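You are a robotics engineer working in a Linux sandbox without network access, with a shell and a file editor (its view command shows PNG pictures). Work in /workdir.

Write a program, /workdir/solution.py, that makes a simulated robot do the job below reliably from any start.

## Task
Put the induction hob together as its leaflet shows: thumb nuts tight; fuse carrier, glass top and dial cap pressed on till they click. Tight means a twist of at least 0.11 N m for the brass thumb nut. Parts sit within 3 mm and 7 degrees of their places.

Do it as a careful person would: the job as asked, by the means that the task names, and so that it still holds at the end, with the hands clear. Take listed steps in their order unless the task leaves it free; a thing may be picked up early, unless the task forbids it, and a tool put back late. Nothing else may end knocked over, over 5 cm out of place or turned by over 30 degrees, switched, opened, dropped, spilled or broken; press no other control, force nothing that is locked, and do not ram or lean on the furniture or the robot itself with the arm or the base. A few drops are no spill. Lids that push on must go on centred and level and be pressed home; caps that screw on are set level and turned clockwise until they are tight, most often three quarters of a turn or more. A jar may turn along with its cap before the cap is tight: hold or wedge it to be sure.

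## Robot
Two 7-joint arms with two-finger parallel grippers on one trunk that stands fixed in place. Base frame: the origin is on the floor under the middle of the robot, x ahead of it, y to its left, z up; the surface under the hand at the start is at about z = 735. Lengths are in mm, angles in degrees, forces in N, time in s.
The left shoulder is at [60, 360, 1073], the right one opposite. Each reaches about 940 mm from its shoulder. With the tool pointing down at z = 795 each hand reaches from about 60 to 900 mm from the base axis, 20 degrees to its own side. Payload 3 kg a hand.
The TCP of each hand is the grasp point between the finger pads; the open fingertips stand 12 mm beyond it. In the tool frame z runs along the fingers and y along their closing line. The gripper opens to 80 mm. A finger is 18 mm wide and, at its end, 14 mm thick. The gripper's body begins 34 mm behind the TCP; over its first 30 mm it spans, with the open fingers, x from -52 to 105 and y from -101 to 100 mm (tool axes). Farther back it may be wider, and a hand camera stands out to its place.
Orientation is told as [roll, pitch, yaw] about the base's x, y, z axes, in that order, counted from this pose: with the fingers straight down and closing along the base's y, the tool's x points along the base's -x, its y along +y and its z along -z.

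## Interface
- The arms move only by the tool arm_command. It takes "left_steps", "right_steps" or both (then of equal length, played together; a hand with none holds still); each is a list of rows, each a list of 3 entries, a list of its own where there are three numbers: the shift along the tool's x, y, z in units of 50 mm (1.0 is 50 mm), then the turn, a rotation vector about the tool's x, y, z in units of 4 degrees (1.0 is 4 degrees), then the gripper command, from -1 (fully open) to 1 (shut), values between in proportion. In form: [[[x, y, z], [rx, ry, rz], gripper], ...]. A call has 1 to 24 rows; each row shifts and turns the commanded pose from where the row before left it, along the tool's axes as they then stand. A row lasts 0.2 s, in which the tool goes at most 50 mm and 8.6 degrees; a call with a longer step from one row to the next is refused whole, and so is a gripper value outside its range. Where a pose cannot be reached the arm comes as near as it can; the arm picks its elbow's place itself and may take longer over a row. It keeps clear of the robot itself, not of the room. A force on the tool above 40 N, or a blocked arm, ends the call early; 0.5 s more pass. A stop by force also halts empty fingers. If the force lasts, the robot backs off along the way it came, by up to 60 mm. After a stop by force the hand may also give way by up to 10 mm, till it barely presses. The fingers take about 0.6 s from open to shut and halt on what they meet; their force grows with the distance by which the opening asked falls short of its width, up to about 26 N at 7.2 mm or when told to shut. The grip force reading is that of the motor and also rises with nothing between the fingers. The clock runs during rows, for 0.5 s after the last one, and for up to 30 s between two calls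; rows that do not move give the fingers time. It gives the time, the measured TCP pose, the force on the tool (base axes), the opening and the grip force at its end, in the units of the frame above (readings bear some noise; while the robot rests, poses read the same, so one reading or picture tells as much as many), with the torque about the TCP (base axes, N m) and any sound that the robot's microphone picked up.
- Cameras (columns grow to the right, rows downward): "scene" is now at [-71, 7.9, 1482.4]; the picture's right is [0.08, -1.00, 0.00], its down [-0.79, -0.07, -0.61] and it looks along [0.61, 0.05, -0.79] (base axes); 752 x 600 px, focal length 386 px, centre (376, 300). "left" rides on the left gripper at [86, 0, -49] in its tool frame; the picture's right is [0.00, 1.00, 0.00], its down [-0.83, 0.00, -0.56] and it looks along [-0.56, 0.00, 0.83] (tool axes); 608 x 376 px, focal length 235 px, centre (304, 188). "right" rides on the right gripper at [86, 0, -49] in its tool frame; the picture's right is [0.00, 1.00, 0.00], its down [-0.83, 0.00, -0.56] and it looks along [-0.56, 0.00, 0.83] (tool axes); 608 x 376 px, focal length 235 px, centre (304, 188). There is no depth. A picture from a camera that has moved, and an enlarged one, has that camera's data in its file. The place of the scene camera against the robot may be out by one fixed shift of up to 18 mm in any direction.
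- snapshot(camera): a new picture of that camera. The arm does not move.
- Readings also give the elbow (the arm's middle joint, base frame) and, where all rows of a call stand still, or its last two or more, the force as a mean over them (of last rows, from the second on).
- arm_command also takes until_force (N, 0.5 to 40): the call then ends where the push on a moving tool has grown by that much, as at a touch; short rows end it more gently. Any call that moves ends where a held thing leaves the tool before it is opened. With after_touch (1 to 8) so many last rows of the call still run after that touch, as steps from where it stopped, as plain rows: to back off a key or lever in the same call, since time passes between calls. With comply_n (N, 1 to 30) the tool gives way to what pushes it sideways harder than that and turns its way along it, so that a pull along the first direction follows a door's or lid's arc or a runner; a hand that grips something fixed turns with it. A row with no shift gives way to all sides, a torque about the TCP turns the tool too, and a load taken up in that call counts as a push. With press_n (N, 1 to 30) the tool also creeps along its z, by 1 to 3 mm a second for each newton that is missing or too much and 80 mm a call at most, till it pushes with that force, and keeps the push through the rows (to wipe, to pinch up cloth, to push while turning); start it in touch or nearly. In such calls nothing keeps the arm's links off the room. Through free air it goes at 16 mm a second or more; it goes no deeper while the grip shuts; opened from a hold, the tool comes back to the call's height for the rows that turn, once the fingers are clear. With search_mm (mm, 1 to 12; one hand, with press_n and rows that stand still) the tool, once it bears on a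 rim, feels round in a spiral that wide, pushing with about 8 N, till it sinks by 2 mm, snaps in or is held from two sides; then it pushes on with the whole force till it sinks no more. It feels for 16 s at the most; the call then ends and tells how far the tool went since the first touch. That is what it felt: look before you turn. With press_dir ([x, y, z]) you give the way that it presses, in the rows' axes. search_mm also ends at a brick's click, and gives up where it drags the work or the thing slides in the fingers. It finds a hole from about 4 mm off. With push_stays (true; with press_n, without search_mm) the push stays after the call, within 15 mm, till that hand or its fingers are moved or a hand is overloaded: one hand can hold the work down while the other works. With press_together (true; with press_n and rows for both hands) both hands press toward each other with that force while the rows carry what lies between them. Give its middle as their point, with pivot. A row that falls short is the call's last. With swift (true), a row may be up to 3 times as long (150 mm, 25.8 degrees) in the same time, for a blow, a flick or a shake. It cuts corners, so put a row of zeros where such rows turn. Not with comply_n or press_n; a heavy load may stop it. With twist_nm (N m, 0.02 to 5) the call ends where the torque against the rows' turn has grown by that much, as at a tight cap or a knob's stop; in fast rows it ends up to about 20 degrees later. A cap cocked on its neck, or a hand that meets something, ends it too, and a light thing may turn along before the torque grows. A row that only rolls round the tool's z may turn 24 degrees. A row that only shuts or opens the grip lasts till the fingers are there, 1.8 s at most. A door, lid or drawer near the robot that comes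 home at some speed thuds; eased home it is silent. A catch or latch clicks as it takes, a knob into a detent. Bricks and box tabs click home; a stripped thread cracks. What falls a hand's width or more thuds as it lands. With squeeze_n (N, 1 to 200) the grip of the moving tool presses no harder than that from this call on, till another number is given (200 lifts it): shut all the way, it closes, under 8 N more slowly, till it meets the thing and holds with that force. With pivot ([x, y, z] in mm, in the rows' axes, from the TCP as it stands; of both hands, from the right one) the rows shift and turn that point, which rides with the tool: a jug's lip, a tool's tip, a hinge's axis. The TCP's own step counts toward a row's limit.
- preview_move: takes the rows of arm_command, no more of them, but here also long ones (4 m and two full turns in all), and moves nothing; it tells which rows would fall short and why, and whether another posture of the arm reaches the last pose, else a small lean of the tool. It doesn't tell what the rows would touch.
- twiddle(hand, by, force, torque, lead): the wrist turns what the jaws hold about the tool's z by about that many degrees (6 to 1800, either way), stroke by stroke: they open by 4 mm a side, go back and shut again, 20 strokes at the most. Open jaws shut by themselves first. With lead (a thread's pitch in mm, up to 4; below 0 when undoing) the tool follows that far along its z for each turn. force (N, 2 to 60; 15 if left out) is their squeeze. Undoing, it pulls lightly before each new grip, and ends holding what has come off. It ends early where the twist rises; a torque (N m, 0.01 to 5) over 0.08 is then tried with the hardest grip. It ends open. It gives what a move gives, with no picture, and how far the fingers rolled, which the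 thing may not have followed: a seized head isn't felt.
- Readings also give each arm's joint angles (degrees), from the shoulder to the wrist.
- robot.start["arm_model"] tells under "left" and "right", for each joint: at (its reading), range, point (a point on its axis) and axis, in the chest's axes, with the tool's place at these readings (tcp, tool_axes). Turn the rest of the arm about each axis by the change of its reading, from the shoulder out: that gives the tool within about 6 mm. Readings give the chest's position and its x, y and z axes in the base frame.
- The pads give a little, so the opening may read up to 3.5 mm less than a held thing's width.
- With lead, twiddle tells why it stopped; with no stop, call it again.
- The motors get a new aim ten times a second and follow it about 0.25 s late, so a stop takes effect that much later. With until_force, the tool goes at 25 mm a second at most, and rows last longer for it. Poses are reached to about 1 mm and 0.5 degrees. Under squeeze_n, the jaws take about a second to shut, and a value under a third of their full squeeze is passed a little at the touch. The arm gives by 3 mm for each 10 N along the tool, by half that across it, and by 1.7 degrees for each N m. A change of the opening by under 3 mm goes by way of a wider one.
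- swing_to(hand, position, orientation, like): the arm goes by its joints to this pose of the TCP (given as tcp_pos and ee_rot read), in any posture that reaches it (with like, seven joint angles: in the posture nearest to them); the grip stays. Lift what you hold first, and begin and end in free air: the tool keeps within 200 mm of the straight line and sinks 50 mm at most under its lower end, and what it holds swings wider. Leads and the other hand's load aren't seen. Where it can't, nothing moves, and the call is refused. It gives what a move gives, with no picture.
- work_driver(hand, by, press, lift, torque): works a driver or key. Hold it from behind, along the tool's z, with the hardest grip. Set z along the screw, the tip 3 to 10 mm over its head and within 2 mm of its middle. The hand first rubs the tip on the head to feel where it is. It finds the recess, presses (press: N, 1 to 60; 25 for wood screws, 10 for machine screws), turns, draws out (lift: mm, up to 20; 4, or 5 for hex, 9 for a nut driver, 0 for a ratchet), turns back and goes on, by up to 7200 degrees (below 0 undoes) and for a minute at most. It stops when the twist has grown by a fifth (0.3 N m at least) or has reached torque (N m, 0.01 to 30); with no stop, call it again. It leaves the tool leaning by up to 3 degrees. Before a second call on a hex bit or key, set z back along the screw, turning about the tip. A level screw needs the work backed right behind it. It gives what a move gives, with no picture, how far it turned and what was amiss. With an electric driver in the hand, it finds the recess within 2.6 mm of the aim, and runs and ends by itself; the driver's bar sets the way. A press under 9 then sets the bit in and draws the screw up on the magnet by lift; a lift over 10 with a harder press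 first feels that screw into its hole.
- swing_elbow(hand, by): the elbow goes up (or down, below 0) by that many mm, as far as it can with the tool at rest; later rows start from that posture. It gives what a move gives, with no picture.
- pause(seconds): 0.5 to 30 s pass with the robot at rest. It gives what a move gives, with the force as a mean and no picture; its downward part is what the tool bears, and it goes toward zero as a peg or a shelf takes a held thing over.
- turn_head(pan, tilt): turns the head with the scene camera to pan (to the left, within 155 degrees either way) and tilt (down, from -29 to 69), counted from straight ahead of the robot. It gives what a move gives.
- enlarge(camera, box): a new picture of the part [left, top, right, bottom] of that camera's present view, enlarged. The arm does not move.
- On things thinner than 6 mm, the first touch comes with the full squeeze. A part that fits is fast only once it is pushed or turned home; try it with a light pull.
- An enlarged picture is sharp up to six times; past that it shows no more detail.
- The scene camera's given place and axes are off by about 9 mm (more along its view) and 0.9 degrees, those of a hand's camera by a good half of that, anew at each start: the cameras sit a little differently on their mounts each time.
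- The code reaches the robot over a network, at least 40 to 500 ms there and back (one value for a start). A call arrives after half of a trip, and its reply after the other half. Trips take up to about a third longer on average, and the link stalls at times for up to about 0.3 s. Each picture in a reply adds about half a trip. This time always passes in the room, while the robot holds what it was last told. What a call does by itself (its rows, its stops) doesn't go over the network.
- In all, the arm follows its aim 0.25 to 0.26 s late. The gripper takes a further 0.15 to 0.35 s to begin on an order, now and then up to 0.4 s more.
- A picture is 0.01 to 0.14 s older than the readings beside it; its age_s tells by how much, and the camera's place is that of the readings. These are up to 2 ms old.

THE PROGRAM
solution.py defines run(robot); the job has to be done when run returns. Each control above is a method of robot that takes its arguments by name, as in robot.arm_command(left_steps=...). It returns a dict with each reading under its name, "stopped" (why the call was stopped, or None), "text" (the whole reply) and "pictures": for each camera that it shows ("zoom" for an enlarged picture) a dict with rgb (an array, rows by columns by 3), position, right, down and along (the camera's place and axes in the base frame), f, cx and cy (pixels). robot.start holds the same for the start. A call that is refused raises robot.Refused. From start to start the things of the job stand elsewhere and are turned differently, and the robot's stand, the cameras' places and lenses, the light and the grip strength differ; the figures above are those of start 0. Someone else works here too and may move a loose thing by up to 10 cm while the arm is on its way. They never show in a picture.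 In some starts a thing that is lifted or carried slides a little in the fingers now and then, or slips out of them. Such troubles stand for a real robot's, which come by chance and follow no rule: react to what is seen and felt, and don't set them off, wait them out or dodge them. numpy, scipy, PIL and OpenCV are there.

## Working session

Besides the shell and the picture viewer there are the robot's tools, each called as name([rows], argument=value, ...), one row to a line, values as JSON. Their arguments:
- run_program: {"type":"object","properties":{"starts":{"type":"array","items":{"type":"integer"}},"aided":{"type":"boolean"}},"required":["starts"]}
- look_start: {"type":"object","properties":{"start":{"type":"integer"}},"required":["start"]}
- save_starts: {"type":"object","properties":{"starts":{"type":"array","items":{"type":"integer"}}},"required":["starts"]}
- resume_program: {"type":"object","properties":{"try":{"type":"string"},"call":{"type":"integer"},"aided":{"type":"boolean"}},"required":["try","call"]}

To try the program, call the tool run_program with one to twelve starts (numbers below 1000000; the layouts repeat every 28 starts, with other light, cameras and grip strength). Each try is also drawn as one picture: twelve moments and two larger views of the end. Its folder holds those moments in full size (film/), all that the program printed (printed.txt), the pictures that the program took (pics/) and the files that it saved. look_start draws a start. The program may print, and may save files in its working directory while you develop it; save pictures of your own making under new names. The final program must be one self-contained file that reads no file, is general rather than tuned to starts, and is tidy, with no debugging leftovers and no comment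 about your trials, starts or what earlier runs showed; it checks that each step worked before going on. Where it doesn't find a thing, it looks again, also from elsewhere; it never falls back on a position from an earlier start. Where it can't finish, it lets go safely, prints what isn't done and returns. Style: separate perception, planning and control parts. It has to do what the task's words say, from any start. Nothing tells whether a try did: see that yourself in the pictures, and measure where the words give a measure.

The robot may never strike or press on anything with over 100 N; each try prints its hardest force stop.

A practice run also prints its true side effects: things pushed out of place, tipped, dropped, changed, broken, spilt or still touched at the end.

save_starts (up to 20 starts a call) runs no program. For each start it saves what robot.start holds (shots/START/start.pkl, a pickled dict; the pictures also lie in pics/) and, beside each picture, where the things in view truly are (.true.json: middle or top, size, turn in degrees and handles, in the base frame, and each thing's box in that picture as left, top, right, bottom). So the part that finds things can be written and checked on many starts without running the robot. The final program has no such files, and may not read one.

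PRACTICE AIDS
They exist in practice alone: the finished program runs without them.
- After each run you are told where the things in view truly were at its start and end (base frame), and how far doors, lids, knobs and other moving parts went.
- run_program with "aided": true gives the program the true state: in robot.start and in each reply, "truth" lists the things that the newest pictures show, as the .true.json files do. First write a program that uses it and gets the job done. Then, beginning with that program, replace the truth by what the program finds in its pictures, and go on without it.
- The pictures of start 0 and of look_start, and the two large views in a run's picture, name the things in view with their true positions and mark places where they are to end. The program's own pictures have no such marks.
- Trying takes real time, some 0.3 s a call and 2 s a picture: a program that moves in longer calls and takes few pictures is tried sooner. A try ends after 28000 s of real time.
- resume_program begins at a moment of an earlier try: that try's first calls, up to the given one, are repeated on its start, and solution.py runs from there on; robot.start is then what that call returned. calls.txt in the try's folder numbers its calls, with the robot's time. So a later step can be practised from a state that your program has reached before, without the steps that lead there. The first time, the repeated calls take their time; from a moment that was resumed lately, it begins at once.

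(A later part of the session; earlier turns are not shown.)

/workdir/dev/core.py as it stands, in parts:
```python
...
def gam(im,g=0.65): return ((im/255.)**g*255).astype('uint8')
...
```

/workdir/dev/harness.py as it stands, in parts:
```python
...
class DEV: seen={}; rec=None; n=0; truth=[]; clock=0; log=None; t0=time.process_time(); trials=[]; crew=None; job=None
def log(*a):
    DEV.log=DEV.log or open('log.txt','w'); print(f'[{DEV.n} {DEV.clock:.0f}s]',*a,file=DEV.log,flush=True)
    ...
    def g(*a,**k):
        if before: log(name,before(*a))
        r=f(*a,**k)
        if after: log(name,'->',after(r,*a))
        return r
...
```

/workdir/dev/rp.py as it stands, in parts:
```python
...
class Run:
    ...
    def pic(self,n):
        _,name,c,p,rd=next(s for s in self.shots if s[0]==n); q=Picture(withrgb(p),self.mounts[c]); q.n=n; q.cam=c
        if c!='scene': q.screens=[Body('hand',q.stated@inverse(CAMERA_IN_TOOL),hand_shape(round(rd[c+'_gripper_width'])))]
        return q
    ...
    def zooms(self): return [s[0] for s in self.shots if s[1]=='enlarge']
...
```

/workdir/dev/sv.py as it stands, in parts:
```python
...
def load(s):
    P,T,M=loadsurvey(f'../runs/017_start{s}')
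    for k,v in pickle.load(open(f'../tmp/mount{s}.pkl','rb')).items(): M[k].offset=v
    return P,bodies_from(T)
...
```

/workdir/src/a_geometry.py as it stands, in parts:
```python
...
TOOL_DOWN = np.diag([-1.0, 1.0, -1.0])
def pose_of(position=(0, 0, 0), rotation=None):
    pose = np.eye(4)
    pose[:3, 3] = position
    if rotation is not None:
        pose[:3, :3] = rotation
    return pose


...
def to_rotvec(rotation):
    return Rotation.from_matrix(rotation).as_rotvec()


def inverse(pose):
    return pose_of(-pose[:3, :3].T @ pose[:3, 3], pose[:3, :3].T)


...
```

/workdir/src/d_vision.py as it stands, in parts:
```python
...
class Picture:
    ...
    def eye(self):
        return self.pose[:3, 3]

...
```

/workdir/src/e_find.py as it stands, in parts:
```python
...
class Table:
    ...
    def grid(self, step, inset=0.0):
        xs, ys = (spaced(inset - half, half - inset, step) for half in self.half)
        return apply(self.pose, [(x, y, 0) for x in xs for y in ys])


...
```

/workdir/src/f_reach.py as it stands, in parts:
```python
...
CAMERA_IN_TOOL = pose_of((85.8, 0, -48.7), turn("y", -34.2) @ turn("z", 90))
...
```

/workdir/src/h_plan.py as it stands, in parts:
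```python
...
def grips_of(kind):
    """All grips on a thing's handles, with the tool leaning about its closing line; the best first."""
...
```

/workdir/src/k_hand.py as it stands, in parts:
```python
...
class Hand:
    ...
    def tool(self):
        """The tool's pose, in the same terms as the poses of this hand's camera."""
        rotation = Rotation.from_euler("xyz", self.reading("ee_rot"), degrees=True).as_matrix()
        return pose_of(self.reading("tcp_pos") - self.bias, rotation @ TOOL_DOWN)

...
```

```bash
cd /workdir; cat > dev/tw.py <<'E'
import json,sys
for run in sys.argv[1:]:
    last=None; out=[]
    for l in open(f'/workdir/runs/{run}/replies.jsonl'):
        n,k,r=json.loads(l)
        if n=='twiddle':
            h=k['hand']
            if last[0]!='twiddle': out.append(f"\n {r['n']}{h[0]} from {last[1][h+'_tcp_pos'][2]}:")
            roll=[x for x in r['text'].split('\n') if 'rolled' in x][0].split()[-1][:-2]
            out.append(f"{r[h+'_tcp_pos'][2]-850:.1f}/{roll}"+('' if not r['stopped'] else 'T' if 'torque' in r['stopped'] else '!'+r['stopped'][:14]))
        if 'left_tcp_pos' in r: last=(n,r)
    print(run,*out)
E
python3 dev/tw.py 023_start{1,2,4,10} | cut -c1-140 | head -50
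```

```text
023_start1 
 559l from 856.1: 5.0/900 6.3/900 8.0/900 8.0/900 8.0/900 7.9/900 8.9/900 8.6/701 
 580l from 856.7: 8.1/900 8.1/900 8.2/900 8.0/900 8.3/900 8.2/900 8.4/900 7.5/865T 
 601l from 856.3: 7.7/900 7.8/900 8.2/900 7.8/900 7.7/900 7.8/900 8.1/900 8.3/900 
 666r from 855.9: 5.0/900 4.0/900 3.7/900 3.3/900 4.6/900 5.0/900 5.2/900 5.1/900 
 688l from 858.2: 8.6/900 8.0/900 8.0/900 8.2/900 8.1/900 8.1/900 8.4/900 8.3/900 
 709l from 857.2: 8.0/900 8.1/900 8.1/900 8.6/820 8.2/890 7.6/900 8.3/900 8.1/900 
 748l from 856.7: 5.7/900 5.6/900 7.5/900 9.1/900 6.7/286T 7.7/120 8.5/900 8.9/848 
 769l from 857.6: 7.9/900 9.1/900 8.5/900 8.1/900 8.6/900 7.9/900 8.7/900 8.1/900 
 790l from 858.6: 7.3/816 8.0/900 7.9/900 8.3/900 7.9/900 7.7/715 10.1/123!the grip shut 
023_start2 
 789r from 853.3: 3.2/900 3.9/900 3.5/477T 3.9/120 4.8/741 6.5/900 7.6/900 6.8/732 
 810r from 854.9: 6.8/900 6.9/900 6.9/900 7.2/900 7.2/800 7.2/900 6.8/720 7.8/900 
 850r from 853.3: 1.5/900 -0.2/900 0.2/762T 0.8/120 2.1/900 4.4/900 3.6/900 4.7/900 
 871r from 851.3: 2.9/900 4.0/900 4.0/900 4.0/900 3.9/900 4.3/900 3.8/900 4.7/900 
 892r from 851.4: 2.8/900 4.0/900 5.0/900 4.1/900 3.8/900 4.1/900 4.4/900 4.1/900 
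 928r from 856.8: 5.3/900 3.9/900 4.3/900 6.1/900 6.3/900 6.1/900 6.9/900 6.0/900 
 952l from 854.4: 6.2/900 6.1/900 6.1/900 6.3/900 5.7/900 7.2/900 3.0/355!the grip shut  
 972l from 853.7: 5.0/900 5.8/900 6.3/900 6.2/900 5.6/900 5.6/900 6.1/900 6.0/900
023_start4 
 685r from 855.5: 3.3/900 3.5/900 3.4/508T 4.0/120 5.1/786 5.7/841T 5.8/120 7.0/900 
 707l from 856.7: 7.8/900 8.2/900 8.1/900 8.0/900 8.0/900 8.5/900 8.4/900 8.1/900 
 728l from 857.1: 8.2/900 8.2/900 8.0/900 8.3/900 7.9/900 7.8/900 7.7/849 10.0/41!the grip shut  
 773r from 853.8: 2.0/900 2.0/900 2.6/674T 2.7/120 2.3/900 2.5/900 2.1/900 2.5/462T 
 793r from 855.7: 4.7/900 5.2/900 4.6/900 4.5/900 4.6/900 4.9/900 4.7/900 4.8/900 
 814r from 855.9: 4.4/900 4.1/900 4.3/186T 4.4/120 4.3/900 4.8/900 4.3/900 4.3/175T 
 851l from 858.6: 8.0/900 8.2/900 7.4/862T 7.4/120 8.4/900 8.0/900 8.5/900 8.5/900 
 876r from 856.3: 6.1/900 6.1/302T 6.7/120 6.6/900 5.8/900 5.7/301T 6.2/120 5.8/900 
 898r from 857.0: 7.4/900 7.4/900 7.8/900 8.1/900 7.8/445T 8.1/120 8.1/900 7.9/900
023_start10 
 633r from 855.7: 4.4/900 2.6/900 3.0/636!it turns too h 
 651l from 856.9: 6.8/900 7.1/90T 6.4/120 8.0/900 8.2/900 8.2/900 7.7/276T 8.3/120 
 670l from 857.6: 8.5/900 8.1/900 8.4/900 8.1/900 7.5/900 9.1/900 8.5/900 8.2/811 
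 719l from 856.4: 8.2/0!the grip shut  
 734r from 857.4: 8.3/0!the jaws are s 
 748r from 857.2: 6.1/900 5.6/900 5.4/900 5.0/900 5.7/900 5.5/900 4.3/900 4.3/900
```

```bash
cd /workdir; ls runs/023_start0 | grep -E '^f0(69|7[0-4])' | tr '\n' ' '; python3 - <<'E'
import cv2,glob,numpy as np
fs=[glob.glob(f'/workdir/runs/023_start0/f{n}*')[0] for n in ('0692_n','0713_b','0733_b','0746_n') if glob.glob(f'/workdir/runs/023_start0/f{n}*')]
ims=[cv2.imread(f) for f in fs]; print(fs)
cv2.imwrite('/workdir/tmp/o.png',np.vstack([np.hstack([i[:,-608:] for i in (ims+ims)[k:k+2]]) for k in (0,2)]))
E
```

```text
f0693_base.jpg f0693_nut.jpg f0713_base.jpg f0733_base.jpg f0746_base.jpg f0746_nut.jpg ['/workdir/runs/023_start0/f0713_base.jpg', '/workdir/runs/023_start0/f0733_base.jpg', '/workdir/runs/023_start0/f0746_nut.jpg']
```

View /workdir/tmp/o.png

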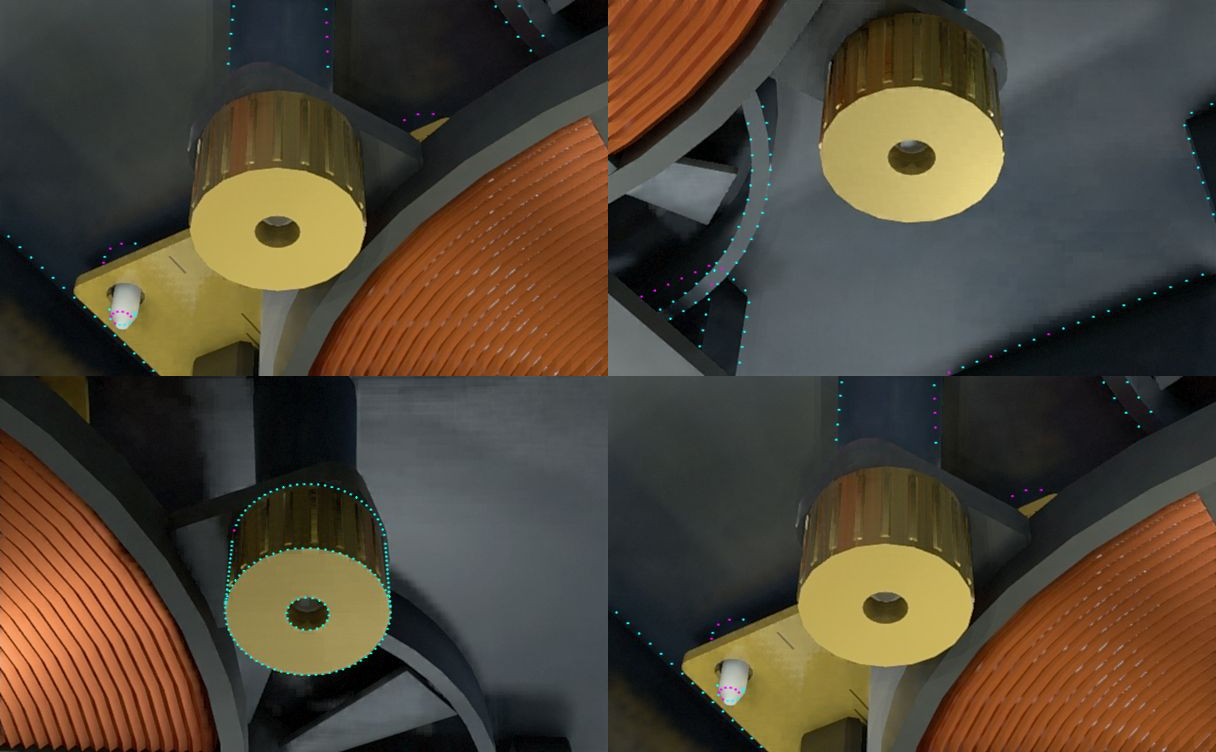

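```bash
cd /workdir; python3 dev/tw.py 022_start{0,4}; grep -h "it turns too" runs/023_start10/log.txt | cut -c90-400;  grep -h "jaws are s" runs/023_start10/log.txt | cut -c90-400; grep -n '"nut"' runs/022_start0/solution.py | head -4 | cut -c1-120
```

```text
022_start0 
 668l from 855.5: 4.1/1060 3.2/900 3.1/272T 
 709r from 855.8: 4.0/1010 2.6/900 2.5/261T 
 743l from 855.3: 3.6/1080 2.4/950 2.7/249T
022_start4 
 727r from 855.5: 3.6/1010 2.5/900 2.3/570T 
 760r from 856.8: 4.7/1020 2.8/900 2.5/633T 
 794l from 855.6: 4.1/1080 4.0/1000 4.4/103T
0.7) r z 853.0 F [-0.5, 0.2, -0.4] w 28.0 it turns too hard, or the strokes slip, at about 0.16 N m fingers rolled: 636.0 strokes: 6
0.7) r z 858.3 F [-0.6, -0.5, -0.8] w 0.0 the jaws are shut, and hold nothing fingers rolled: 0.0 strokes: 0
450:    ("coil", coil_solids, 3.0), ("sensor", sensor_solids, 1.0), ("nut", nut_solids, 0.8),
458:            "sensor": 0, "nut": 0, "cap": 0}
499:    "nut": [Handle(0, 0, 5.3, 12, 18)],
542:           *(Seat("nut", "base", pose_of((*stud, 42)), 10, "thread") for stud in STUDS),
```

```bash
cd /workdir
cat > lg.sh <<'E'
#!/bin/sh
# usage: lg.sh RUN [from-call [to-call]] : only the lines of a log that tell of something unusual
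grep -E "missing \[|END|upright|TROUBLE|GIVE|lower -> False|lower -> True.*xy \[ *-?[2-9]|FIT-FAIL|find_again|^[^(]*press |Error|cpu|File|thud|crack|stops|$X" /workdir/runs/$1/log.txt | awk -v a=${2:-0} -v b=${3:-99999} '{n=substr($1,2)+0; if(n>=a&&n<=b||$1!~/^\[/)print}' | sed -E 's/ vs truth / T/; s/ tilt 0$//; s/ [0-9]+s\]/]/; s/(<module>|run):[0-9]+ //g; s/([a-z]):[0-9]+/\1/g' | cut -c1-${W:-125}
E
sed -i 's/|stops|$X"/${X:+|$X}"/' lg.sh; ./lg.sh 023_start0 800 | grep -v "not come tight"; echo; ./lg.sh 023_start1 | grep -v "not come tight"; echo; ./lg.sh 023_start4 | grep -v "not come tight"
```

```text
[824] GIVE UP g nut
[842]   FIT-FAIL base 0.53 d 2.3 -1.9 2.3 -0.0 0.0 -0.2
[883]   FIT-FAIL base 0.32 d 0.5 2.8 -0.6 0.1 0.1 -1.4
[899] GIVE UP g nut
[926] press key board 7
[961] lower -> False 3.9 of 5.8 xy [-2.4 -0.6]
[967] lower -> False 5.4 of 5.8 xy [-0.6  2. ]
[976] lower -> False 5.1 of 5.8 xy [-3.6  3.9]
[985] lower -> False 4.1 of 5.8 xy [-3.5  0.7]
[994] lower -> True 3.3 of 5.8 xy [2.9 0. ]
[1036]   FIT-FAIL base 0.09 d -8.4 -1.3 0.2 0.0 0.0 -0.2
[1036] TROUBLE the base is not where it was @ lower_base lay confirm
[1038] find_again base [ 717. -168.  763.]
[1039]   . arm_c l z 890.6 F [-0.4, -0.8, 0.1] w 80.3 stopped in row 2 (right hand): the held thing left the tool; the comman
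[1039] TROUBLE the left hand was stopped on its way @ find_again inspect view use park travel
[1041] find_again base [ 717. -168.  763.]
[1044] find_again -> 717.7 -167.2 731.2 0.0 0.0 -139.6 T[ 0.7 -0.2 -1.8] yaw -0.6
[1122]   FIT-FAIL shaft 0.00 d 0.0 0.0 0.0 0.0 0.0 0.0
[1122] TROUBLE the cap does not sit right @ _run_code mount
[1123] press cap 29
[1131]   FIT-FAIL shaft 0.00 d 0.0 0.0 0.0 0.0 0.0 0.0
[1131] TROUBLE the cap does not click @ mount click
[1165]   FIT-FAIL shaft 0.00 d 0.0 0.0 0.0 0.0 0.0 0.0
[1166] END undone ['inlet', 'nut', 'nut']
[1166] cpu 180.902841784

[78] missing [] table 735.0555635272812 731.0349971227226 ['-9.7 -5.1 3.2 -0.5 -0.1 -0.3', '0.1 3.0 5.3 0.0 -0.1 0.2'] cpu 42
[363] press fuse 29
[400] lower -> True 3.6 of 6 xy [-7.   3.8]
[405] press sink 7
[610] GIVE UP g nut
[654]   FIT-FAIL base 0.54 d -0.4 -1.6 0.9 -0.2 -0.2 -0.5
[718] GIVE UP g nut
[798] GIVE UP g nut
[816]   FIT-FAIL base 0.53 d -2.4 -4.1 -2.3 0.1 0.1 0.0
[827] press key board 7
[834] TROUBLE the key board does not sit right @ _run_code mount
[976] TROUBLE the glass is not where it was @ close put_on lower carry
[980] find_again glass [ 448. -387.  788.]
[1017] TROUBLE the glass is not to be found @ _run_code find_again
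[1017] find_again glass [ 448. -387.  788.]
[1054] TROUBLE the glass is not to be found @ _run_code find_again
[1054] GIVE UP g glass
[1057] END undone ['nut', 'nut', 'nut', 'glass', 'cap']
[1057] cpu 154.965022076

[103] missing ['rotor', 'nut'] table 735.0916977859722 731.072507692285 ['2.1 -4.4 -0.7 0.7 -0.4 -0.0', '3.2 3.5 7.4 -0.3 -0.
[324] TROUBLE the rotor has not been found @ mount part_for
[507]   FIT-FAIL base 0.50 d -1.0 -3.9 -0.8 -0.2 0.3 -1.0
[534] lower -> True -0.3 of 32.5 xy [ 2.2 -2.2]
[737] GIVE UP g nut
[823] GIVE UP g nut
[907] GIVE UP g nut
[1074] lower -> True -2.4 of 9.5 xy [-3.8 -2.6]
[1079]   FIT-FAIL shaft 0.00 d 0.0 0.0 0.0 0.0 0.0 0.0
[1080] END undone ['nut', 'nut', 'nut']
[1080] cpu 146.23322546699998
```

```bash
cd /workdir; ./lg.sh 023_start2 | grep -v "not come tight" | grep -v "FIT-FAIL base 0.[45]"; echo; ./lg.sh 023_start5 | grep -v "FIT-FAIL base 0.[45]"
```

```text
[84] missing ['nut'] table 735.011958126364 731.0596826724778 ['-0.8 -0.5 -5.3 0.2 -0.3 -0.5', '-1.1 -0.6 -0.4 -0.0 0.5 0.3']
[151] TROUBLE the base is not where it was @ raise_base fetch take grasp
[152] find_again base [ 835. -303.  763.]
[155] find_again -> 834.5 -304.9 731.1 0.0 0.0 178.4 T[ 1.5 -0.9 -1.9] yaw 0.4
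[249] TROUBLE the bracket is not where it was @ seat fetch take grasp
[250] find_again bracket [ 790. -122.  741.]
[252] find_again -> 717.6 -190.6 735.0 -0.0 -0.0 14.3 T[0.6 0.4 0.1] yaw 0.3
[395] lower -> False 5.2 of 6 xy [ 2.3 -1.9]
[403] lower -> False 5.3 of 6 xy [2.3 2.1]
[412] lower -> False 4.8 of 6 xy [0.5 0.7]
[421] lower -> False 5.3 of 6 xy [ 3.3 -1.2]
[429] lower -> False 5.6 of 6 xy [ 1.2 -2. ]
[437] lower -> False 4.9 of 6 xy [-1.3  2.5]
[454] TROUBLE the sink does not go into its seat @ mount seat
[481] lower -> False 4.8 of 6 xy [1.1 2.9]
[489] lower -> False 4.5 of 6 xy [4.1 1.3]
[497] lower -> False 4.6 of 6 xy [2.4 2.2]
[506] lower -> False 5.1 of 6 xy [2.1 2.2]
[514] lower -> False 4.8 of 6 xy [ 0.5 -4.4]
[522] lower -> False 4.4 of 6 xy [-1.5  3.2]
[539] TROUBLE the sink does not go into its seat @ mount seat
[566] lower -> False 4.5 of 6 xy [ 1. -3.]
[574] lower -> False 4.5 of 6 xy [ 2.9 -0.4]
[583] lower -> False 4.5 of 6 xy [3.9 3.2]
[591] lower -> False 4.5 of 6 xy [ 3.8 -0.6]
[599] lower -> False 5.0 of 6 xy [3.4 0.9]
[607] lower -> False 4.8 of 6 xy [ 2.5 -1.5]
[624] TROUBLE the sink does not go into its seat @ mount seat
[624] GIVE UP g sink
[653] lower -> True -4.9 of 32.5 xy [ 2.6 -1.1]
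[687] lower -> True 0.2 of 28 xy [ 3.6 -0.4]
[758] TROUBLE the right arm does not reach its goal @ seat fetch take grasp move
[819] GIVE UP g nut
[835]   FIT-FAIL base 0.34 d -1.1 -0.9 0.4 0.0 -0.1 -2.2
[901] GIVE UP g nut
[964]   FIT-FAIL base 0.26 d 1.4 0.9 1.4 0.1 0.3 -0.1
[981] GIVE UP g nut
[1026] TROUBLE the display has slid in the fingers @ mount seat line_up
[1059] TROUBLE the display has slid in the fingers @ mount seat line_up
[1105] TROUBLE there is no free place for the cap @ lower_base put_aside
[1106] TROUBLE there is no free place for the cap @ lower_base put_aside
[1106] TROUBLE there is no free place for the cap @ lower_base put_aside
[1106] GIVE UP g ()
[1108] END undone ['sink', 'nut', 'nut', 'nut', 'glass', 'cap']
[1108] cpu 168.887575517

[98] missing ['nut', 'nut'] table 735.0523884256013 731.0593002879864 ['-3.7 1.5 5.7 -0.1 -0.2 0.4', '-2.4 -5.3 -1.1 0.3 0.2 
[443] lower -> True 2.9 of 7 xy [-5.9 -0.1]
[446] press fuse 29
[529] TROUBLE the inlet is not where it was @ seat fetch take grasp
[530] find_again inlet [332. 116. 745.]
[534] find_again -> 372.3 147.9 756.1 -174.1 0.0 -55.4 T[ 0.2 -0.5  0.4] yaw -0.4
[534] set_upright inlet 372.3 147.9 756.1 -174.1 0.0 -55.4
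[557] TROUBLE the right hand was stopped on its way @ set_upright set_down descend move
[558]   . arm_c r z 827.2 F [0.4, 0.3, -0.8] w 21.9  the right forearm leant on something, up to 6 N hardest press of base, t
[559]   . arm_c r z 789.6 F [0.1, 0.7, -0.5] w 21.9  hardest press of base, trunk or arm so far: 42 N stops so far: 1
[562]   . arm_c r z 778.7 F [0.6, 0.1, -0.1] w 21.9  the right forearm leant on something, up to 5 N hardest press of base, t
[563] TROUBLE the right hand was stopped on its way @ fetch put_aside set_down descend move
[563] GIVE UP g inlet
[564]   . arm_c r z 827.6 F [-0.4, 0.1, -0.1] w 21.9  hardest press of base, trunk or arm so far: 42 N stops so far: 2
[565]   . arm_c r z 788.4 F [-0.2, -0.7, -0.5] w 21.9  hardest press of base, trunk or arm so far: 42 N stops so far: 2
[568]   . arm_c r z 778.3 F [-0.1, -0.1, -0.3] w 21.9  the right forearm leant on something, up to 7 N hardest press of base,
[569]   . arm_c r z 777.7 F [-0.1, -0.1, 0.1] w 21.9  the right forearm leant on something, up to 33 N hardest press of base,
[570] TROUBLE the right hand was stopped on its way @ empty_hands put_aside set_down descend move
  File "solution.py", line 2718, in empty_hands
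  File "solution.py", line 2311, in put_aside
  File "solution.py", line 2929, in g
  File "solution.py", line 2400, in set_down
  File "solution.py", line 2009, in descend
  File "solution.py", line 1981, in move
[570] cpu 118.333717909
```

```bash
cd /workdir; awk '{n=substr($1,2)+0; if(n>=383&&n<=404)print}' runs/023_start2/log.txt | sed -E "s/\('press_dir', [^)]*\)//; s/ [0-9]+s\]/]/" | cut -c1-330; grep "grasp sink" runs/023_start*/log.txt | cut -c10-130; ls runs/023_start2 | grep -E '^f0(39|40)'
```

```text
[384]   held sink 0.95 d -0.4 0.4 -0.1 0.8 0.2 -0.9 w 33.2
[384]   fit base 0.84 d -0.8 -0.4 -0.2 -0.0 -0.2 -0.0
[384]   fit main board 0.84 d 0.3 -0.1 0.2 -0.1 0.1 -0.1
[385]   . arm_c r z 853.9 F [-0.5, -0.6, -0.2] w 33.2  stops so far: 1, the hardest at 40 N
[386]   . arm_c r z 848.0 F [-0.4, -0.6, -0.8] w 33.2  stops so far: 1, the hardest at 40 N
[387]   . arm_c r z 847.1 F [-0.3, 0.3, -1.2] w 33.2  stops so far: 1, the hardest at 40 N
[389]   held sink 0.93 d 0.2 0.4 0.1 0.4 -0.1 -0.6 w 33.2
[389]   fit base 0.81 d -0.1 -0.2 0.3 0.1 0.1 0.1
[389]   fit main board 0.81 d 0.1 -0.1 0.1 -0.2 0.2 0.1
[390]   . arm_c r z 842.2 F [0.2, 0.0, -0.8] w 33.2  stops so far: 1, the hardest at 40 N
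[391]   . arm_c r z 840.1 F [0.0, -0.8, -0.8] w 33.2  stops so far: 1, the hardest at 40 N
[392]   . arm_c r z 841.0 F [-0.4, -0.4, -1.7] w 33.2  stops so far: 1, the hardest at 40 N
[393]   . arm_c r z 839.7 F [-0.4, -0.8, -0.9] w 33.2  stops so far: 1, the hardest at 40 N
[394]   . arm_c ('until_force', 4) r z 837.5 F [-0.2, 0.2, -0.2] w 33.2 TOUCH stops so far: 1, the hardest at 40 N
[395]   . arm_c ('press_n', 8)  ('search_mm', 3) r z 837.3 F [1.3, 4.6, 5.2] w 33.2  the right tool went since the first touch: [1.5, -2.4, 0.2] stops so far: 1, the hardest at 40 N
[395] lower -> False 5.2 of 6 xy [ 2.3 -1.9]
[396]   . arm_c r z 842.0 F [0.0, -0.9, -0.5] w 33.2  stops so far: 1, the hardest at 40 N
[398]   held sink 0.96 d 0.0 0.0 0.0 0.2 -0.3 -0.4 w 33.2
[398]   fit base 0.81 d -3.3 1.6 -0.0 -0.1 -0.1 -1.2
[398]   fit main board 0.77 d -0.2 0.5 0.1 -0.1 0.0 -0.3
[399]   . arm_c r z 841.0 F [-0.3, -1.1, -1.4] w 33.2  stops so far: 1, the hardest at 40 N
[400]   . arm_c r z 839.9 F [-0.5, -0.1, -0.5] w 33.2  stops so far: 1, the hardest at 40 N
[401]   . arm_c r z 839.9 F [0.5, -0.8, -1.0] w 33.2  stops so far: 1, the hardest at 40 N
[402]   . arm_c ('until_force', 4) r z 838.8 F [-0.2, 0.2, -0.1] w 33.2 TOUCH stops so far: 1, the hardest at 40 N
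[403]   . arm_c ('press_n', 8)  ('search_mm', 3) r z 837.3 F [-5.4, 4.0, 8.5] w 33.2  the right tool went since the first touch: [2.1, 2.2, -0.2] stops so far: 1, the hardest at 40 N
[403] lower -> False 5.3 of 6 xy [2.3 2.1]
[404]   . arm_c r z 842.8 F [0.0, 0.2, -0.5] w 33.2  stops so far: 1, the hardest at 40 N
start0/log.txt:[433 683s] grasp sink left lean 0 skew 0 handle 56 open 68 vs truth [ 0.3 -0.6  0.1] yaw 0.1 tilt 0
start0/log.txt:[456 713s] grasp sink left lean 0 skew 0 handle 34 open 46 vs truth [ 0.2 -0.2 -0.1] yaw -0.2 tilt 0
start0/log.txt:[540 876s] grasp sink left lean 0 skew 0 handle 34 open 46 vs truth [1.4 0.  0.7] yaw -0.0 tilt 0
start1/log.txt:[377 617s] grasp sink left lean 0 skew 0 handle 34 open 46 vs truth [ 0.8  0.  -0. ] yaw -0.1 tilt 0
start10/log.txt:[415 645s] grasp sink left lean 0 skew 0 handle 34 open 46 vs truth [-0.   0.1  0.2] yaw 0.1 tilt 0
start2/log.txt:[372 523s] grasp sink right lean 0 skew 0 handle 34 open 46 vs truth [ 0.6 -0.4  0.6] yaw -0.4 tilt 0
start2/log.txt:[458 705s] grasp sink right lean 0 skew 0 handle 34 open 46 vs truth [-1.1 -0.1  0.5] yaw -0.0 tilt 0
start2/log.txt:[543 887s] grasp sink right lean 0 skew 0 handle 34 open 46 vs truth [0.2 0.2 0.4] yaw -0.2 tilt 0
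start4/log.txt:[455 744s] grasp sink left lean 0 skew 0 handle 56 open 68 vs truth [-0.7 -1.4  0.5] yaw -0.1 tilt 0
start4/log.txt:[478 774s] grasp sink left lean 0 skew 0 handle 34 open 46 vs truth [-0.8 -1.3  0.5] yaw 0.1 tilt 0
start5/log.txt:[459 807s] grasp sink right lean 0 skew 0 handle 34 open 46 vs truth [ 0.9 -0.2 -0. ] yaw -0.5 tilt 0
f0398_base.jpg
f0398_main.jpg
f0398_sink.jpg
f0406_base.jpg
f0406_main.jpg
f0406_sink.jpg
```

```bash
cd /workdir; cat dev/sh.py | cut -c1-300; python3 - <<'E'
exec(open('/workdir/dev/rp.py').read())
ims=[]
for run,ns in (('023_start2',(389,398)),('023_start0',(472,560))):
    R=Run(run)
    for n in ns:
        z=min(R.zooms(),key=lambda k:abs(k-n)); ims.append(gam(R.pic(z).rgb[...,::-1],.7)); print(z)
cv2.imwrite('/workdir/tmp/o.png',grid(ims,2))
E
```

```text
import sys,cv2,numpy as np,glob
# usage: sh.py RUN out name1 name2 ... : stack overlay jpgs
run=sys.argv[1]; ims=[cv2.imread(glob.glob(f'/workdir/runs/{run}/f{int(a.split("_")[0]):04d}_{a.split("_")[1]}*')[0]) for a in sys.argv[2:]]
w=max(i.shape[1] for i in ims); cv2.imwrite('/workdir/tmp/o.png',np.vstack([np.pad(i,((0,0),(0,w-i.shape[1]),(0,0))) for i in ims]))
389
398
474
558
```

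View /workdir/tmp/o.png

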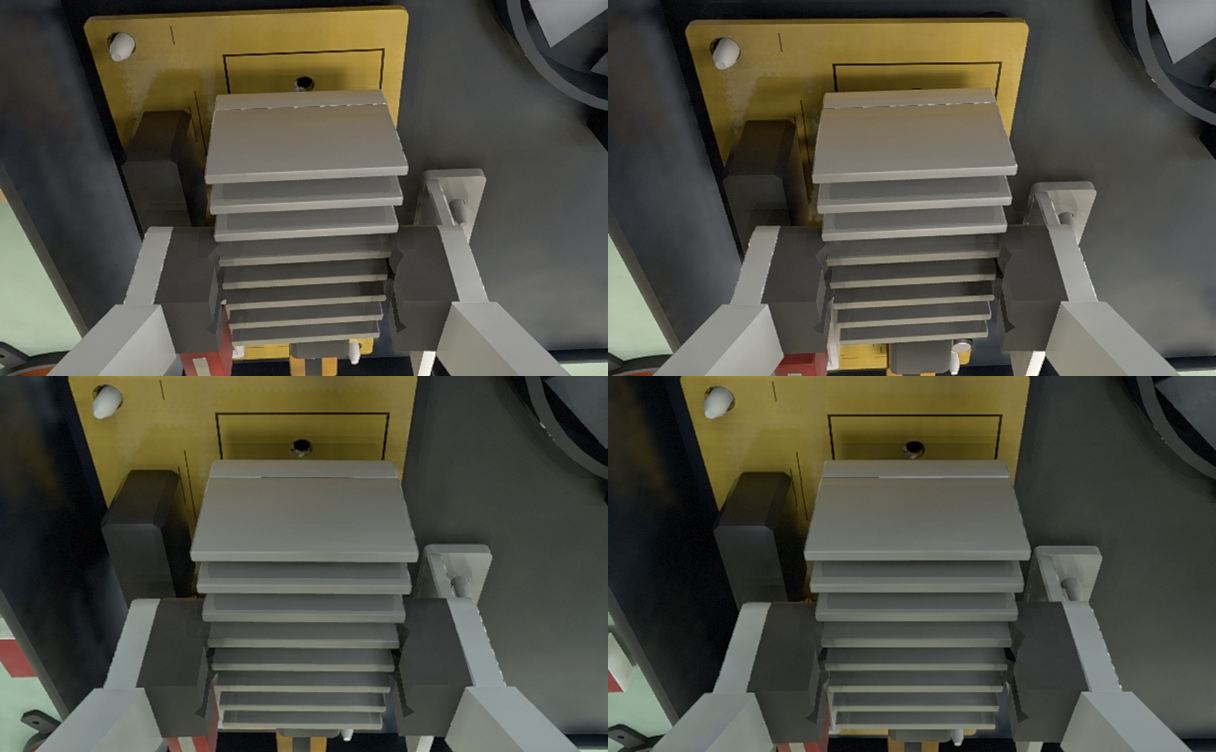

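```bash
cd /workdir; for r in runs/02[23]_start*; do echo $(basename $r) $(grep -E "lower ->.* of 6( |$)|error -> sink" $r/log.txt | sed -E 's/.*lower -> (True |False )?//; s/ of 6.*//; s/.*error -> sink ([0-9.]+) mm.*/E\1/'); done; echo; for r in runs/02[23]_start*; do echo $(basename $r) $(grep -E "lower ->.* of 5.8( |$)|error -> displ" $r/log.txt | sed -E 's/.*lower -> (True |False )?//; s/ of 5.8.*//; s/.*error -> display ([0-9.]+) mm.*/E\1/'); done; grep -h "since the first touch" runs/023_start*/log.txt | sed -E 's/.*search_mm., 3\)//; s/ stops so far.*//; s/the (left|right) tool went since the first touch//' | cut -c1-150 | awk 'NR%3==0'
```

```text
022_start0 4.4 3.1 E4.7 E0.9
022_start10
022_start4
022_start5 5.5 5.1 5.4 6.4 5.3 5.0 6.6 5.0 5.1 6.7 6.7 6.4 6.4 6.8 5.2 5.2 5.8 6.7 5.5 6.3
023_start0 4.2 4.6 5.0 4.9 5.6 6.7 2.7 E1.6 E0.9
023_start1 3.6 E1.6 E1.7
023_start10 3.4 E1.4
023_start2 5.2 5.3 4.8 5.3 5.6 4.9 4.8 4.5 4.6 5.1 4.8 4.4 4.5 4.5 4.5 4.5 5.0 4.8
023_start4 3.4 E0.9
023_start5 3.2 E1.0

022_start0 5.1 5.0 4.9 5.1 5.2 4.8 5.5 5.5 5.6 5.1 5.0 4.9 5.1 5.1 5.3 5.0 5.0 5.3 5.1 5.4
022_start10
022_start4 1.1 E0.4
022_start5
023_start0 3.9 5.4 5.1 4.1 3.3 E1.0
023_start1 -0.1 E0.5
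023_start10 1.4 E0.8
023_start2 1.2 E1.1
023_start4 -0.2 E0.5
023_start5
 l z 837.5 F [-0.3, -3.2, 4.1] w 33.4  : [-10.5, -1.6, -0.2]
 l z 839.1 F [-3.4, -1.7, 9.8] w 33.4  : [-7.6, 5.5, 0.7]
 l z 861.6 F [0.2, -0.4, 0.9] w 20.6 stopped in row 6 (left hand): it sank and bears again, or is held from two sides; the commanded pose is now the m
 l z 864.2 F [-0.4, 1.3, 5.3] w 36.9  : [-0.9, 1.9, 1.3]
 l z 862.0 F [0.7, 1.0, 0.8] w 36.9 stopped in row 6 (left hand): it sank and bears again, or is held from two sides; the commanded pose is now the me
 l z 837.7 F [-3.3, -6.6, 6.4] w 33.2  : [-7.1, 4.3, -0.6]
 l z 855.5 F [-2.6, -1.3, -0.5] w 17.1 stopped in row 6 (left hand): it sank and bears again, or is held from two sides; the commanded pose is now the
 l z 836.8 F [7.4, -4.7, 5.5] w 33.5  : [-10.5, -2.5, -0.4]
 l z 856.7 F [0.3, 0.4, 0.6] w 16.9 stopped in row 6 (left hand): it sank and bears again, or is held from two sides; the commanded pose is now the me
 r z 837.3 F [1.3, 4.6, 5.2] w 33.2  : [1.5, -2.4, 0.2]
 r z 837.4 F [-0.3, 4.1, 6.0] w 33.2  : [2.9, -1.9, 0.1]
 r z 836.4 F [-1.5, -0.7, 8.3] w 33.2  : [0.5, 3.0, -0.1]
 r z 836.4 F [-3.6, 5.7, 8.7] w 33.2  : [2.6, 1.5, -0.1]
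 r z 835.7 F [2.3, 2.5, 7.4] w 33.3  : [1.1, -3.1, 0.0]
 r z 835.7 F [-2.4, 5.6, 7.3] w 33.3  : [3.5, -0.1, 0.0]
 r z 816.8 F [-0.8, -0.8, 4.0] w 3.4 stopped in row 6 (right hand): it sank and bears again, or is held from two sides; the commanded pose is now the 
 r z 833.2 F [-0.1, 0.3, 0.5] w 28.6 stopped in row 6 (right hand): it sank and bears again, or is held from two sides; the commanded pose is now the 
 r z 856.8 F [0.3, 1.1, 1.2] w 16.9 stopped in row 6 (right hand): it sank and bears again, or is held from two sides; the commanded pose is now the m
 r z 828.4 F [-0.2, 6.8, 7.2] w 29.0  : [-6.2, 0.1, -0.9]
```

```bash
cd /workdir; for k in sink display fuse grille inlet "main board" "key board"; do echo "$k:"; for r in runs/02[23]_start*; do grep -B1 "error -> $k" $r/log.txt | grep "fit $k" | tail -1 | sed -E 's/.* d //'; done | tr '\n' '|'; echo; done; python3 dev/sh.py 023_start2 389_main 389_sink 2>/dev/null; python3 - <<'E'
import cv2,glob,numpy as np
fs=[glob.glob(f'/workdir/runs/{r}/f{n}*') for r,n in (('023_start2','0389_main'),('023_start2','0389_sink'),('023_start0','095[5-9]_key'),('023_start0','095[5-9]_disp'))]
ims=[cv2.imread(f[-1])[:,-608:] for f in fs if f]; print(fs)
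cv2.imwrite('/workdir/tmp/o.png',np.vstack([np.hstack((ims+ims)[k:k+2]) for k in (0,2)]))
E
```

```text
sink:
-0.5 -0.2 0.8 -0.2 0.1 -0.1|-0.2 0.2 0.8 0.2 0.0 0.0|0.5 -0.1 1.7 0.0 -0.5 -0.0|-0.5 0.4 1.2 0.3 0.3 -0.1|-0.2 -0.1 0.9 -0.1 -0.1 -0.3|-0.2 -0.2 0.9 0.1 -0.1 -0.7|
display:
-0.0 0.3 0.0 0.3 0.5 -1.4|0.8 -0.5 0.3 -0.1 -0.9 -0.5|-0.1 0.5 0.1 0.8 -0.2 -0.3|-0.2 -0.8 0.1 -0.9 1.1 2.1|-0.1 1.0 0.4 0.8 -0.6 -0.3|-0.1 0.4 0.2 0.4 -0.4 0.8|
fuse:
-0.2 0.2 -0.3 0.5 -0.0 0.3|0.3 0.2 0.3 1.9 0.7 0.1|0.1 -0.1 1.3 -1.6 0.0 0.2|-0.1 0.1 0.3 -0.8 -0.9 0.1|0.0 -0.2 1.0 -0.4 0.2 -0.3|0.1 -0.7 -0.4 -0.6 -0.1 0.3|0.2 0.1 1.6 -1.1 0.6 0.6|0.2 0.2 1.0 -0.7 -0.2 0.0|-0.0 0.4 -0.6 0.0 0.4 0.0|-0.1 0.2 0.3 -0.4 -1.1 -0.7|
grille:
-0.3 0.2 0.1 0.3 -0.0 0.1|0.3 -0.0 0.5 -0.2 0.4 -0.1|-0.0 -0.5 0.6 0.4 0.5 0.5|0.1 0.2 0.7 -0.0 0.1 0.1|0.1 0.8 0.7 0.0 0.0 0.0|0.2 0.4 0.3 -0.1 -0.4 0.0|0.3 -0.2 0.7 -0.2 0.1 -0.1|0.1 0.1 0.3 0.5 0.3 -0.1|0.0 1.0 -0.4 0.3 -0.0 0.2|0.5 0.4 0.7 -0.2 -0.2 -0.0|
inlet:
-0.3 0.5 -0.5 2.5 1.1 0.0|0.2 0.6 -0.8 2.8 0.2 0.3|0.5 0.4 -0.6 2.1 -0.2 0.1|0.1 0.1 1.2 1.5 -0.7 0.2|0.9 0.3 -0.7 2.0 0.3 -0.3|0.4 0.5 -0.6 2.4 0.3 0.1|0.3 0.3 -1.0 2.5 -0.1 0.0|
main board:
0.5 0.1 0.4 0.5 0.0 0.1|0.1 0.2 0.6 0.7 -0.0 -0.1|0.3 0.2 0.6 0.7 0.1 0.0|-0.3 -0.2 0.6 0.3 -0.2 -0.2|0.7 -0.1 0.3 0.6 -0.0 -0.0|-0.1 -0.7 0.4 0.7 0.0 0.1|0.2 0.0 0.5 0.5 0.2 0.1|0.7 -0.1 0.5 0.5 -0.0 -0.0|0.4 0.2 0.5 0.6 0.0 -0.0|-0.2 0.3 0.6 0.3 -0.1 0.0|
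key board:
-0.4 0.0 0.7 -0.0 0.1 -0.1|-0.2 0.5 0.7 0.1 0.5 0.0|-0.1 -0.2 0.9 -0.1 0.2 -0.2|-0.3 -0.3 0.9 -0.2 0.3 -0.0|0.2 -0.4 0.8 0.0 0.3 -0.0|-0.5 -0.2 0.5 0.0 0.2 -0.2|-0.2 -0.1 0.5 0.2 0.2 0.2|
[['/workdir/runs/023_start2/f0389_main.jpg'], ['/workdir/runs/023_start2/f0389_sink.jpg'], [], []]
```

View /workdir/tmp/o.png

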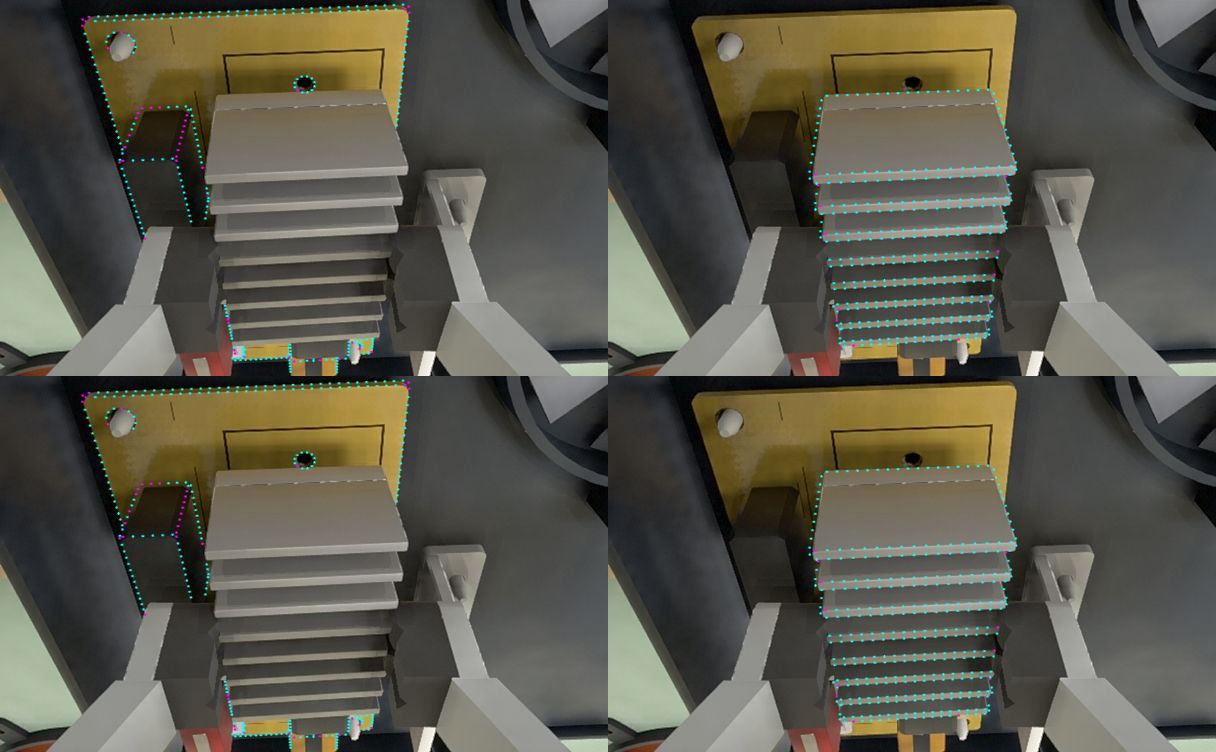

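```bash
cd /workdir; grep -h "missing \[" runs/02[0-2]_start*/log.txt | sed -E 's/.*table/table/' | cut -c1-45 | head -5; python3 - <<'E'
import json,numpy as np
for s in (0,1,2,4,5,10):
    d=json.load(open(f'/workdir/runs/023_start{s}/s_04fuse.json'))
    print(s,[(k,round(p[2][3],1)) for k,p,_ in d['bodies'] if k in('base','main board','glass','sink')],[np.round(h[1],1).tolist() for h in d['hands']])
E
awk '{n=substr($1,2)+0; if(n>=370&&n<=382)print}' runs/023_start2/log.txt | sed -E "s/ [0-9]+s\]/]/; s/stops so far.*//" | cut -c1-130; python3 - <<'E'
exec(open('/workdir/dev/core.py').read())
print([(round(g.tool[2,3]-11.7,1),g.lean,g.handle.width) for g in grips_of('sink')[:4]])
E
```

```text
table 735.4859689341165 734.064491879225 ['-1
table 735.9630649108468 734.5867586665979 ['-
table 737.8569413717508 735.1522425471638 ['-
table 735.061423850979 731.0536886018384 ['-1
table 735.0560110164049 731.0369517974176 ['-
0 [('glass', 763.8), ('base', 793.7), ('main board', 806.0), ('sink', 738.1)] [[-0.9, -0.1, -0.8], [-0.3, -0.1, -1.5]]
1 [('glass', 764.0), ('base', 794.1), ('main board', 806.3), ('sink', 735.0)] [[-0.8, 0.1, -0.9], [-0.0, 0.0, -1.2]]
2 [('glass', 763.1), ('base', 792.4), ('main board', 803.7), ('sink', 735.0)] [[0.9, 0.0, -0.7], [0.1, -0.2, -1.9]]
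4 [('glass', 764.3), ('base', 794.9), ('main board', 806.7), ('sink', 738.1)] [[0.3, 1.1, -0.9], [-0.2, 0.4, -2.0]]
5 [('glass', 763.5), ('base', 792.7), ('main board', 805.4), ('sink', 735.0)] [[-0.3, -0.5, -0.5], [0.0, -0.2, -0.9]]
10 [('glass', 763.3), ('base', 793.0), ('main board', 805.2), ('sink', 735.0)] [[-0.6, -0.1, -0.6], [-0.2, -0.4, -1.6]]
[370]   . arm_c r z 834.9 F [0.7, 0.1, 0.2] w 46.4  
[372]   fit sink 0.91/0.74/0.84/0.91/0.84/0.77 d -0.7 0.1 1.1 0.0 -0.4 -0.0
[372] grasp sink right lean 0 skew 0 handle 34 open 46 vs truth [ 0.6 -0.4  0.6] yaw -0.4 tilt 0
[373]   . arm_c r z 784.6 F [-0.3, -0.9, 1.1] w 46.4  
[374]   . arm_c r z 774.7 F [0.6, 0.0, -0.1] w 46.4  
[375]   . arm_c ('until_force', 6) r z 767.8 F [0.5, 0.4, -0.2] w 46.4  
[376]   . arm_c r z 767.8 F [-1.2, -0.7, 0.3] w 33.2  
[377]   . arm_c r z 781.4 F [-1.4, -0.4, -0.4] w 33.2  
[379]   held sink 0.91 d 0.8 0.3 -0.5 1.3 -0.3 2.0 w 33.2
[380]   . arm_c r z 890.3 F [0.6, 0.3, -1.1] w 33.2  
[381]   . arm_c r z 858.5 F [-0.6, -0.6, -0.3] w 33.2  
[382]   . arm_c r z 859.0 F [-0.3, -0.4, -0.2] w 33.2  
[(np.float64(21.0), 0, 34), (np.float64(21.0), 0, 34), (np.float64(12.0), 0, 56), (np.float64(12.0), 0, 56)]
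```

```bash
cd /workdir
cat > /tmp/b.py <<'E'
exec(open('/workdir/dev/rp.py').read())
for s in (0,2,4,10):
    R=Run(f'023_start{s}')
    for side in ('left','right'):
        A=[];y=[];rot=[]
        for n,name,c,p,rd in R.shots:
            if name!='snapshot' or c!=side: continue
            Rm=Rotation.from_euler('xyz',rd[c+'_ee_rot'],degrees=True).as_matrix()@TOOL_DOWN
            st=pose_of(p['position'],Rotation.from_matrix(np.array([p['right'],p['down'],p['along']]).T).as_matrix())@inverse(CAMERA_IN_TOOL)
            d=np.array(rd[c+'_tcp_pos'])-st[:3,3]
            A.append(np.c_[np.eye(3),Rm]); y.append(d); rot.append(np.degrees(to_rotvec(Rm@st[:3,:3].T)))
        A=np.array(A);y=np.array(y); x=np.linalg.lstsq(A.reshape(-1,6),y.ravel(),rcond=None)[0]; res=y-A@x
        print(s,side,len(y),'world',x[:3],'tool',x[3:],'res',1.48*np.median(np.abs(res),0),'rot',np.median(rot,0),np.std(rot,0))
E
python3 /tmp/b.py
```

```text
0 left 108 world [-0.74  0.04 -0.34] tool [-0.13  0.04  0.27] res [0.21 0.2  0.21] rot [-0.01 -0.02 -0.01] [0.04 0.05 0.05]
0 right 94 world [-0.17 -0.06 -0.79] tool [-0.21  0.02  0.43] res [0.2  0.19 0.24] rot [-0.02 -0.01  0.  ] [0.04 0.04 0.04]
2 left 12 world [ 0.91  0.14 -0.73] tool [-0.14  0.03  0.08] res [0.14 0.17 0.34] rot [0.1  0.1  0.01] [0.04 0.02 0.03]
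2 right 163 world [ 0.18  0.18 -1.13] tool [-0.15  0.03  0.38] res [0.19 0.23 0.29] rot [0.07 0.08 0.01] [0.04 0.04 0.05]
4 left 102 world [ 0.32  0.94 -0.51] tool [-0.18 -0.04  0.27] res [0.15 0.21 0.21] rot [ 0.   -0.08 -0.01] [0.04 0.05 0.04]
4 right 86 world [-0.01  0.25 -1.18] tool [-0.15 -0.07  0.29] res [0.18 0.18 0.25] rot [-0.02 -0.09 -0.  ] [0.05 0.06 0.05]
10 left 106 world [-0.69  0.12 -0.26] tool [-0.19  0.09  0.36] res [0.22 0.25 0.22] rot [-0.01  0.09  0.05] [0.05 0.05 0.05]
10 right 80 world [-0.21 -0.1  -0.92] tool [-0.15  0.02  0.2 ] res [0.19 0.22 0.32] rot [-0.04  0.08  0.05] [0.05 0.06 0.05]
```

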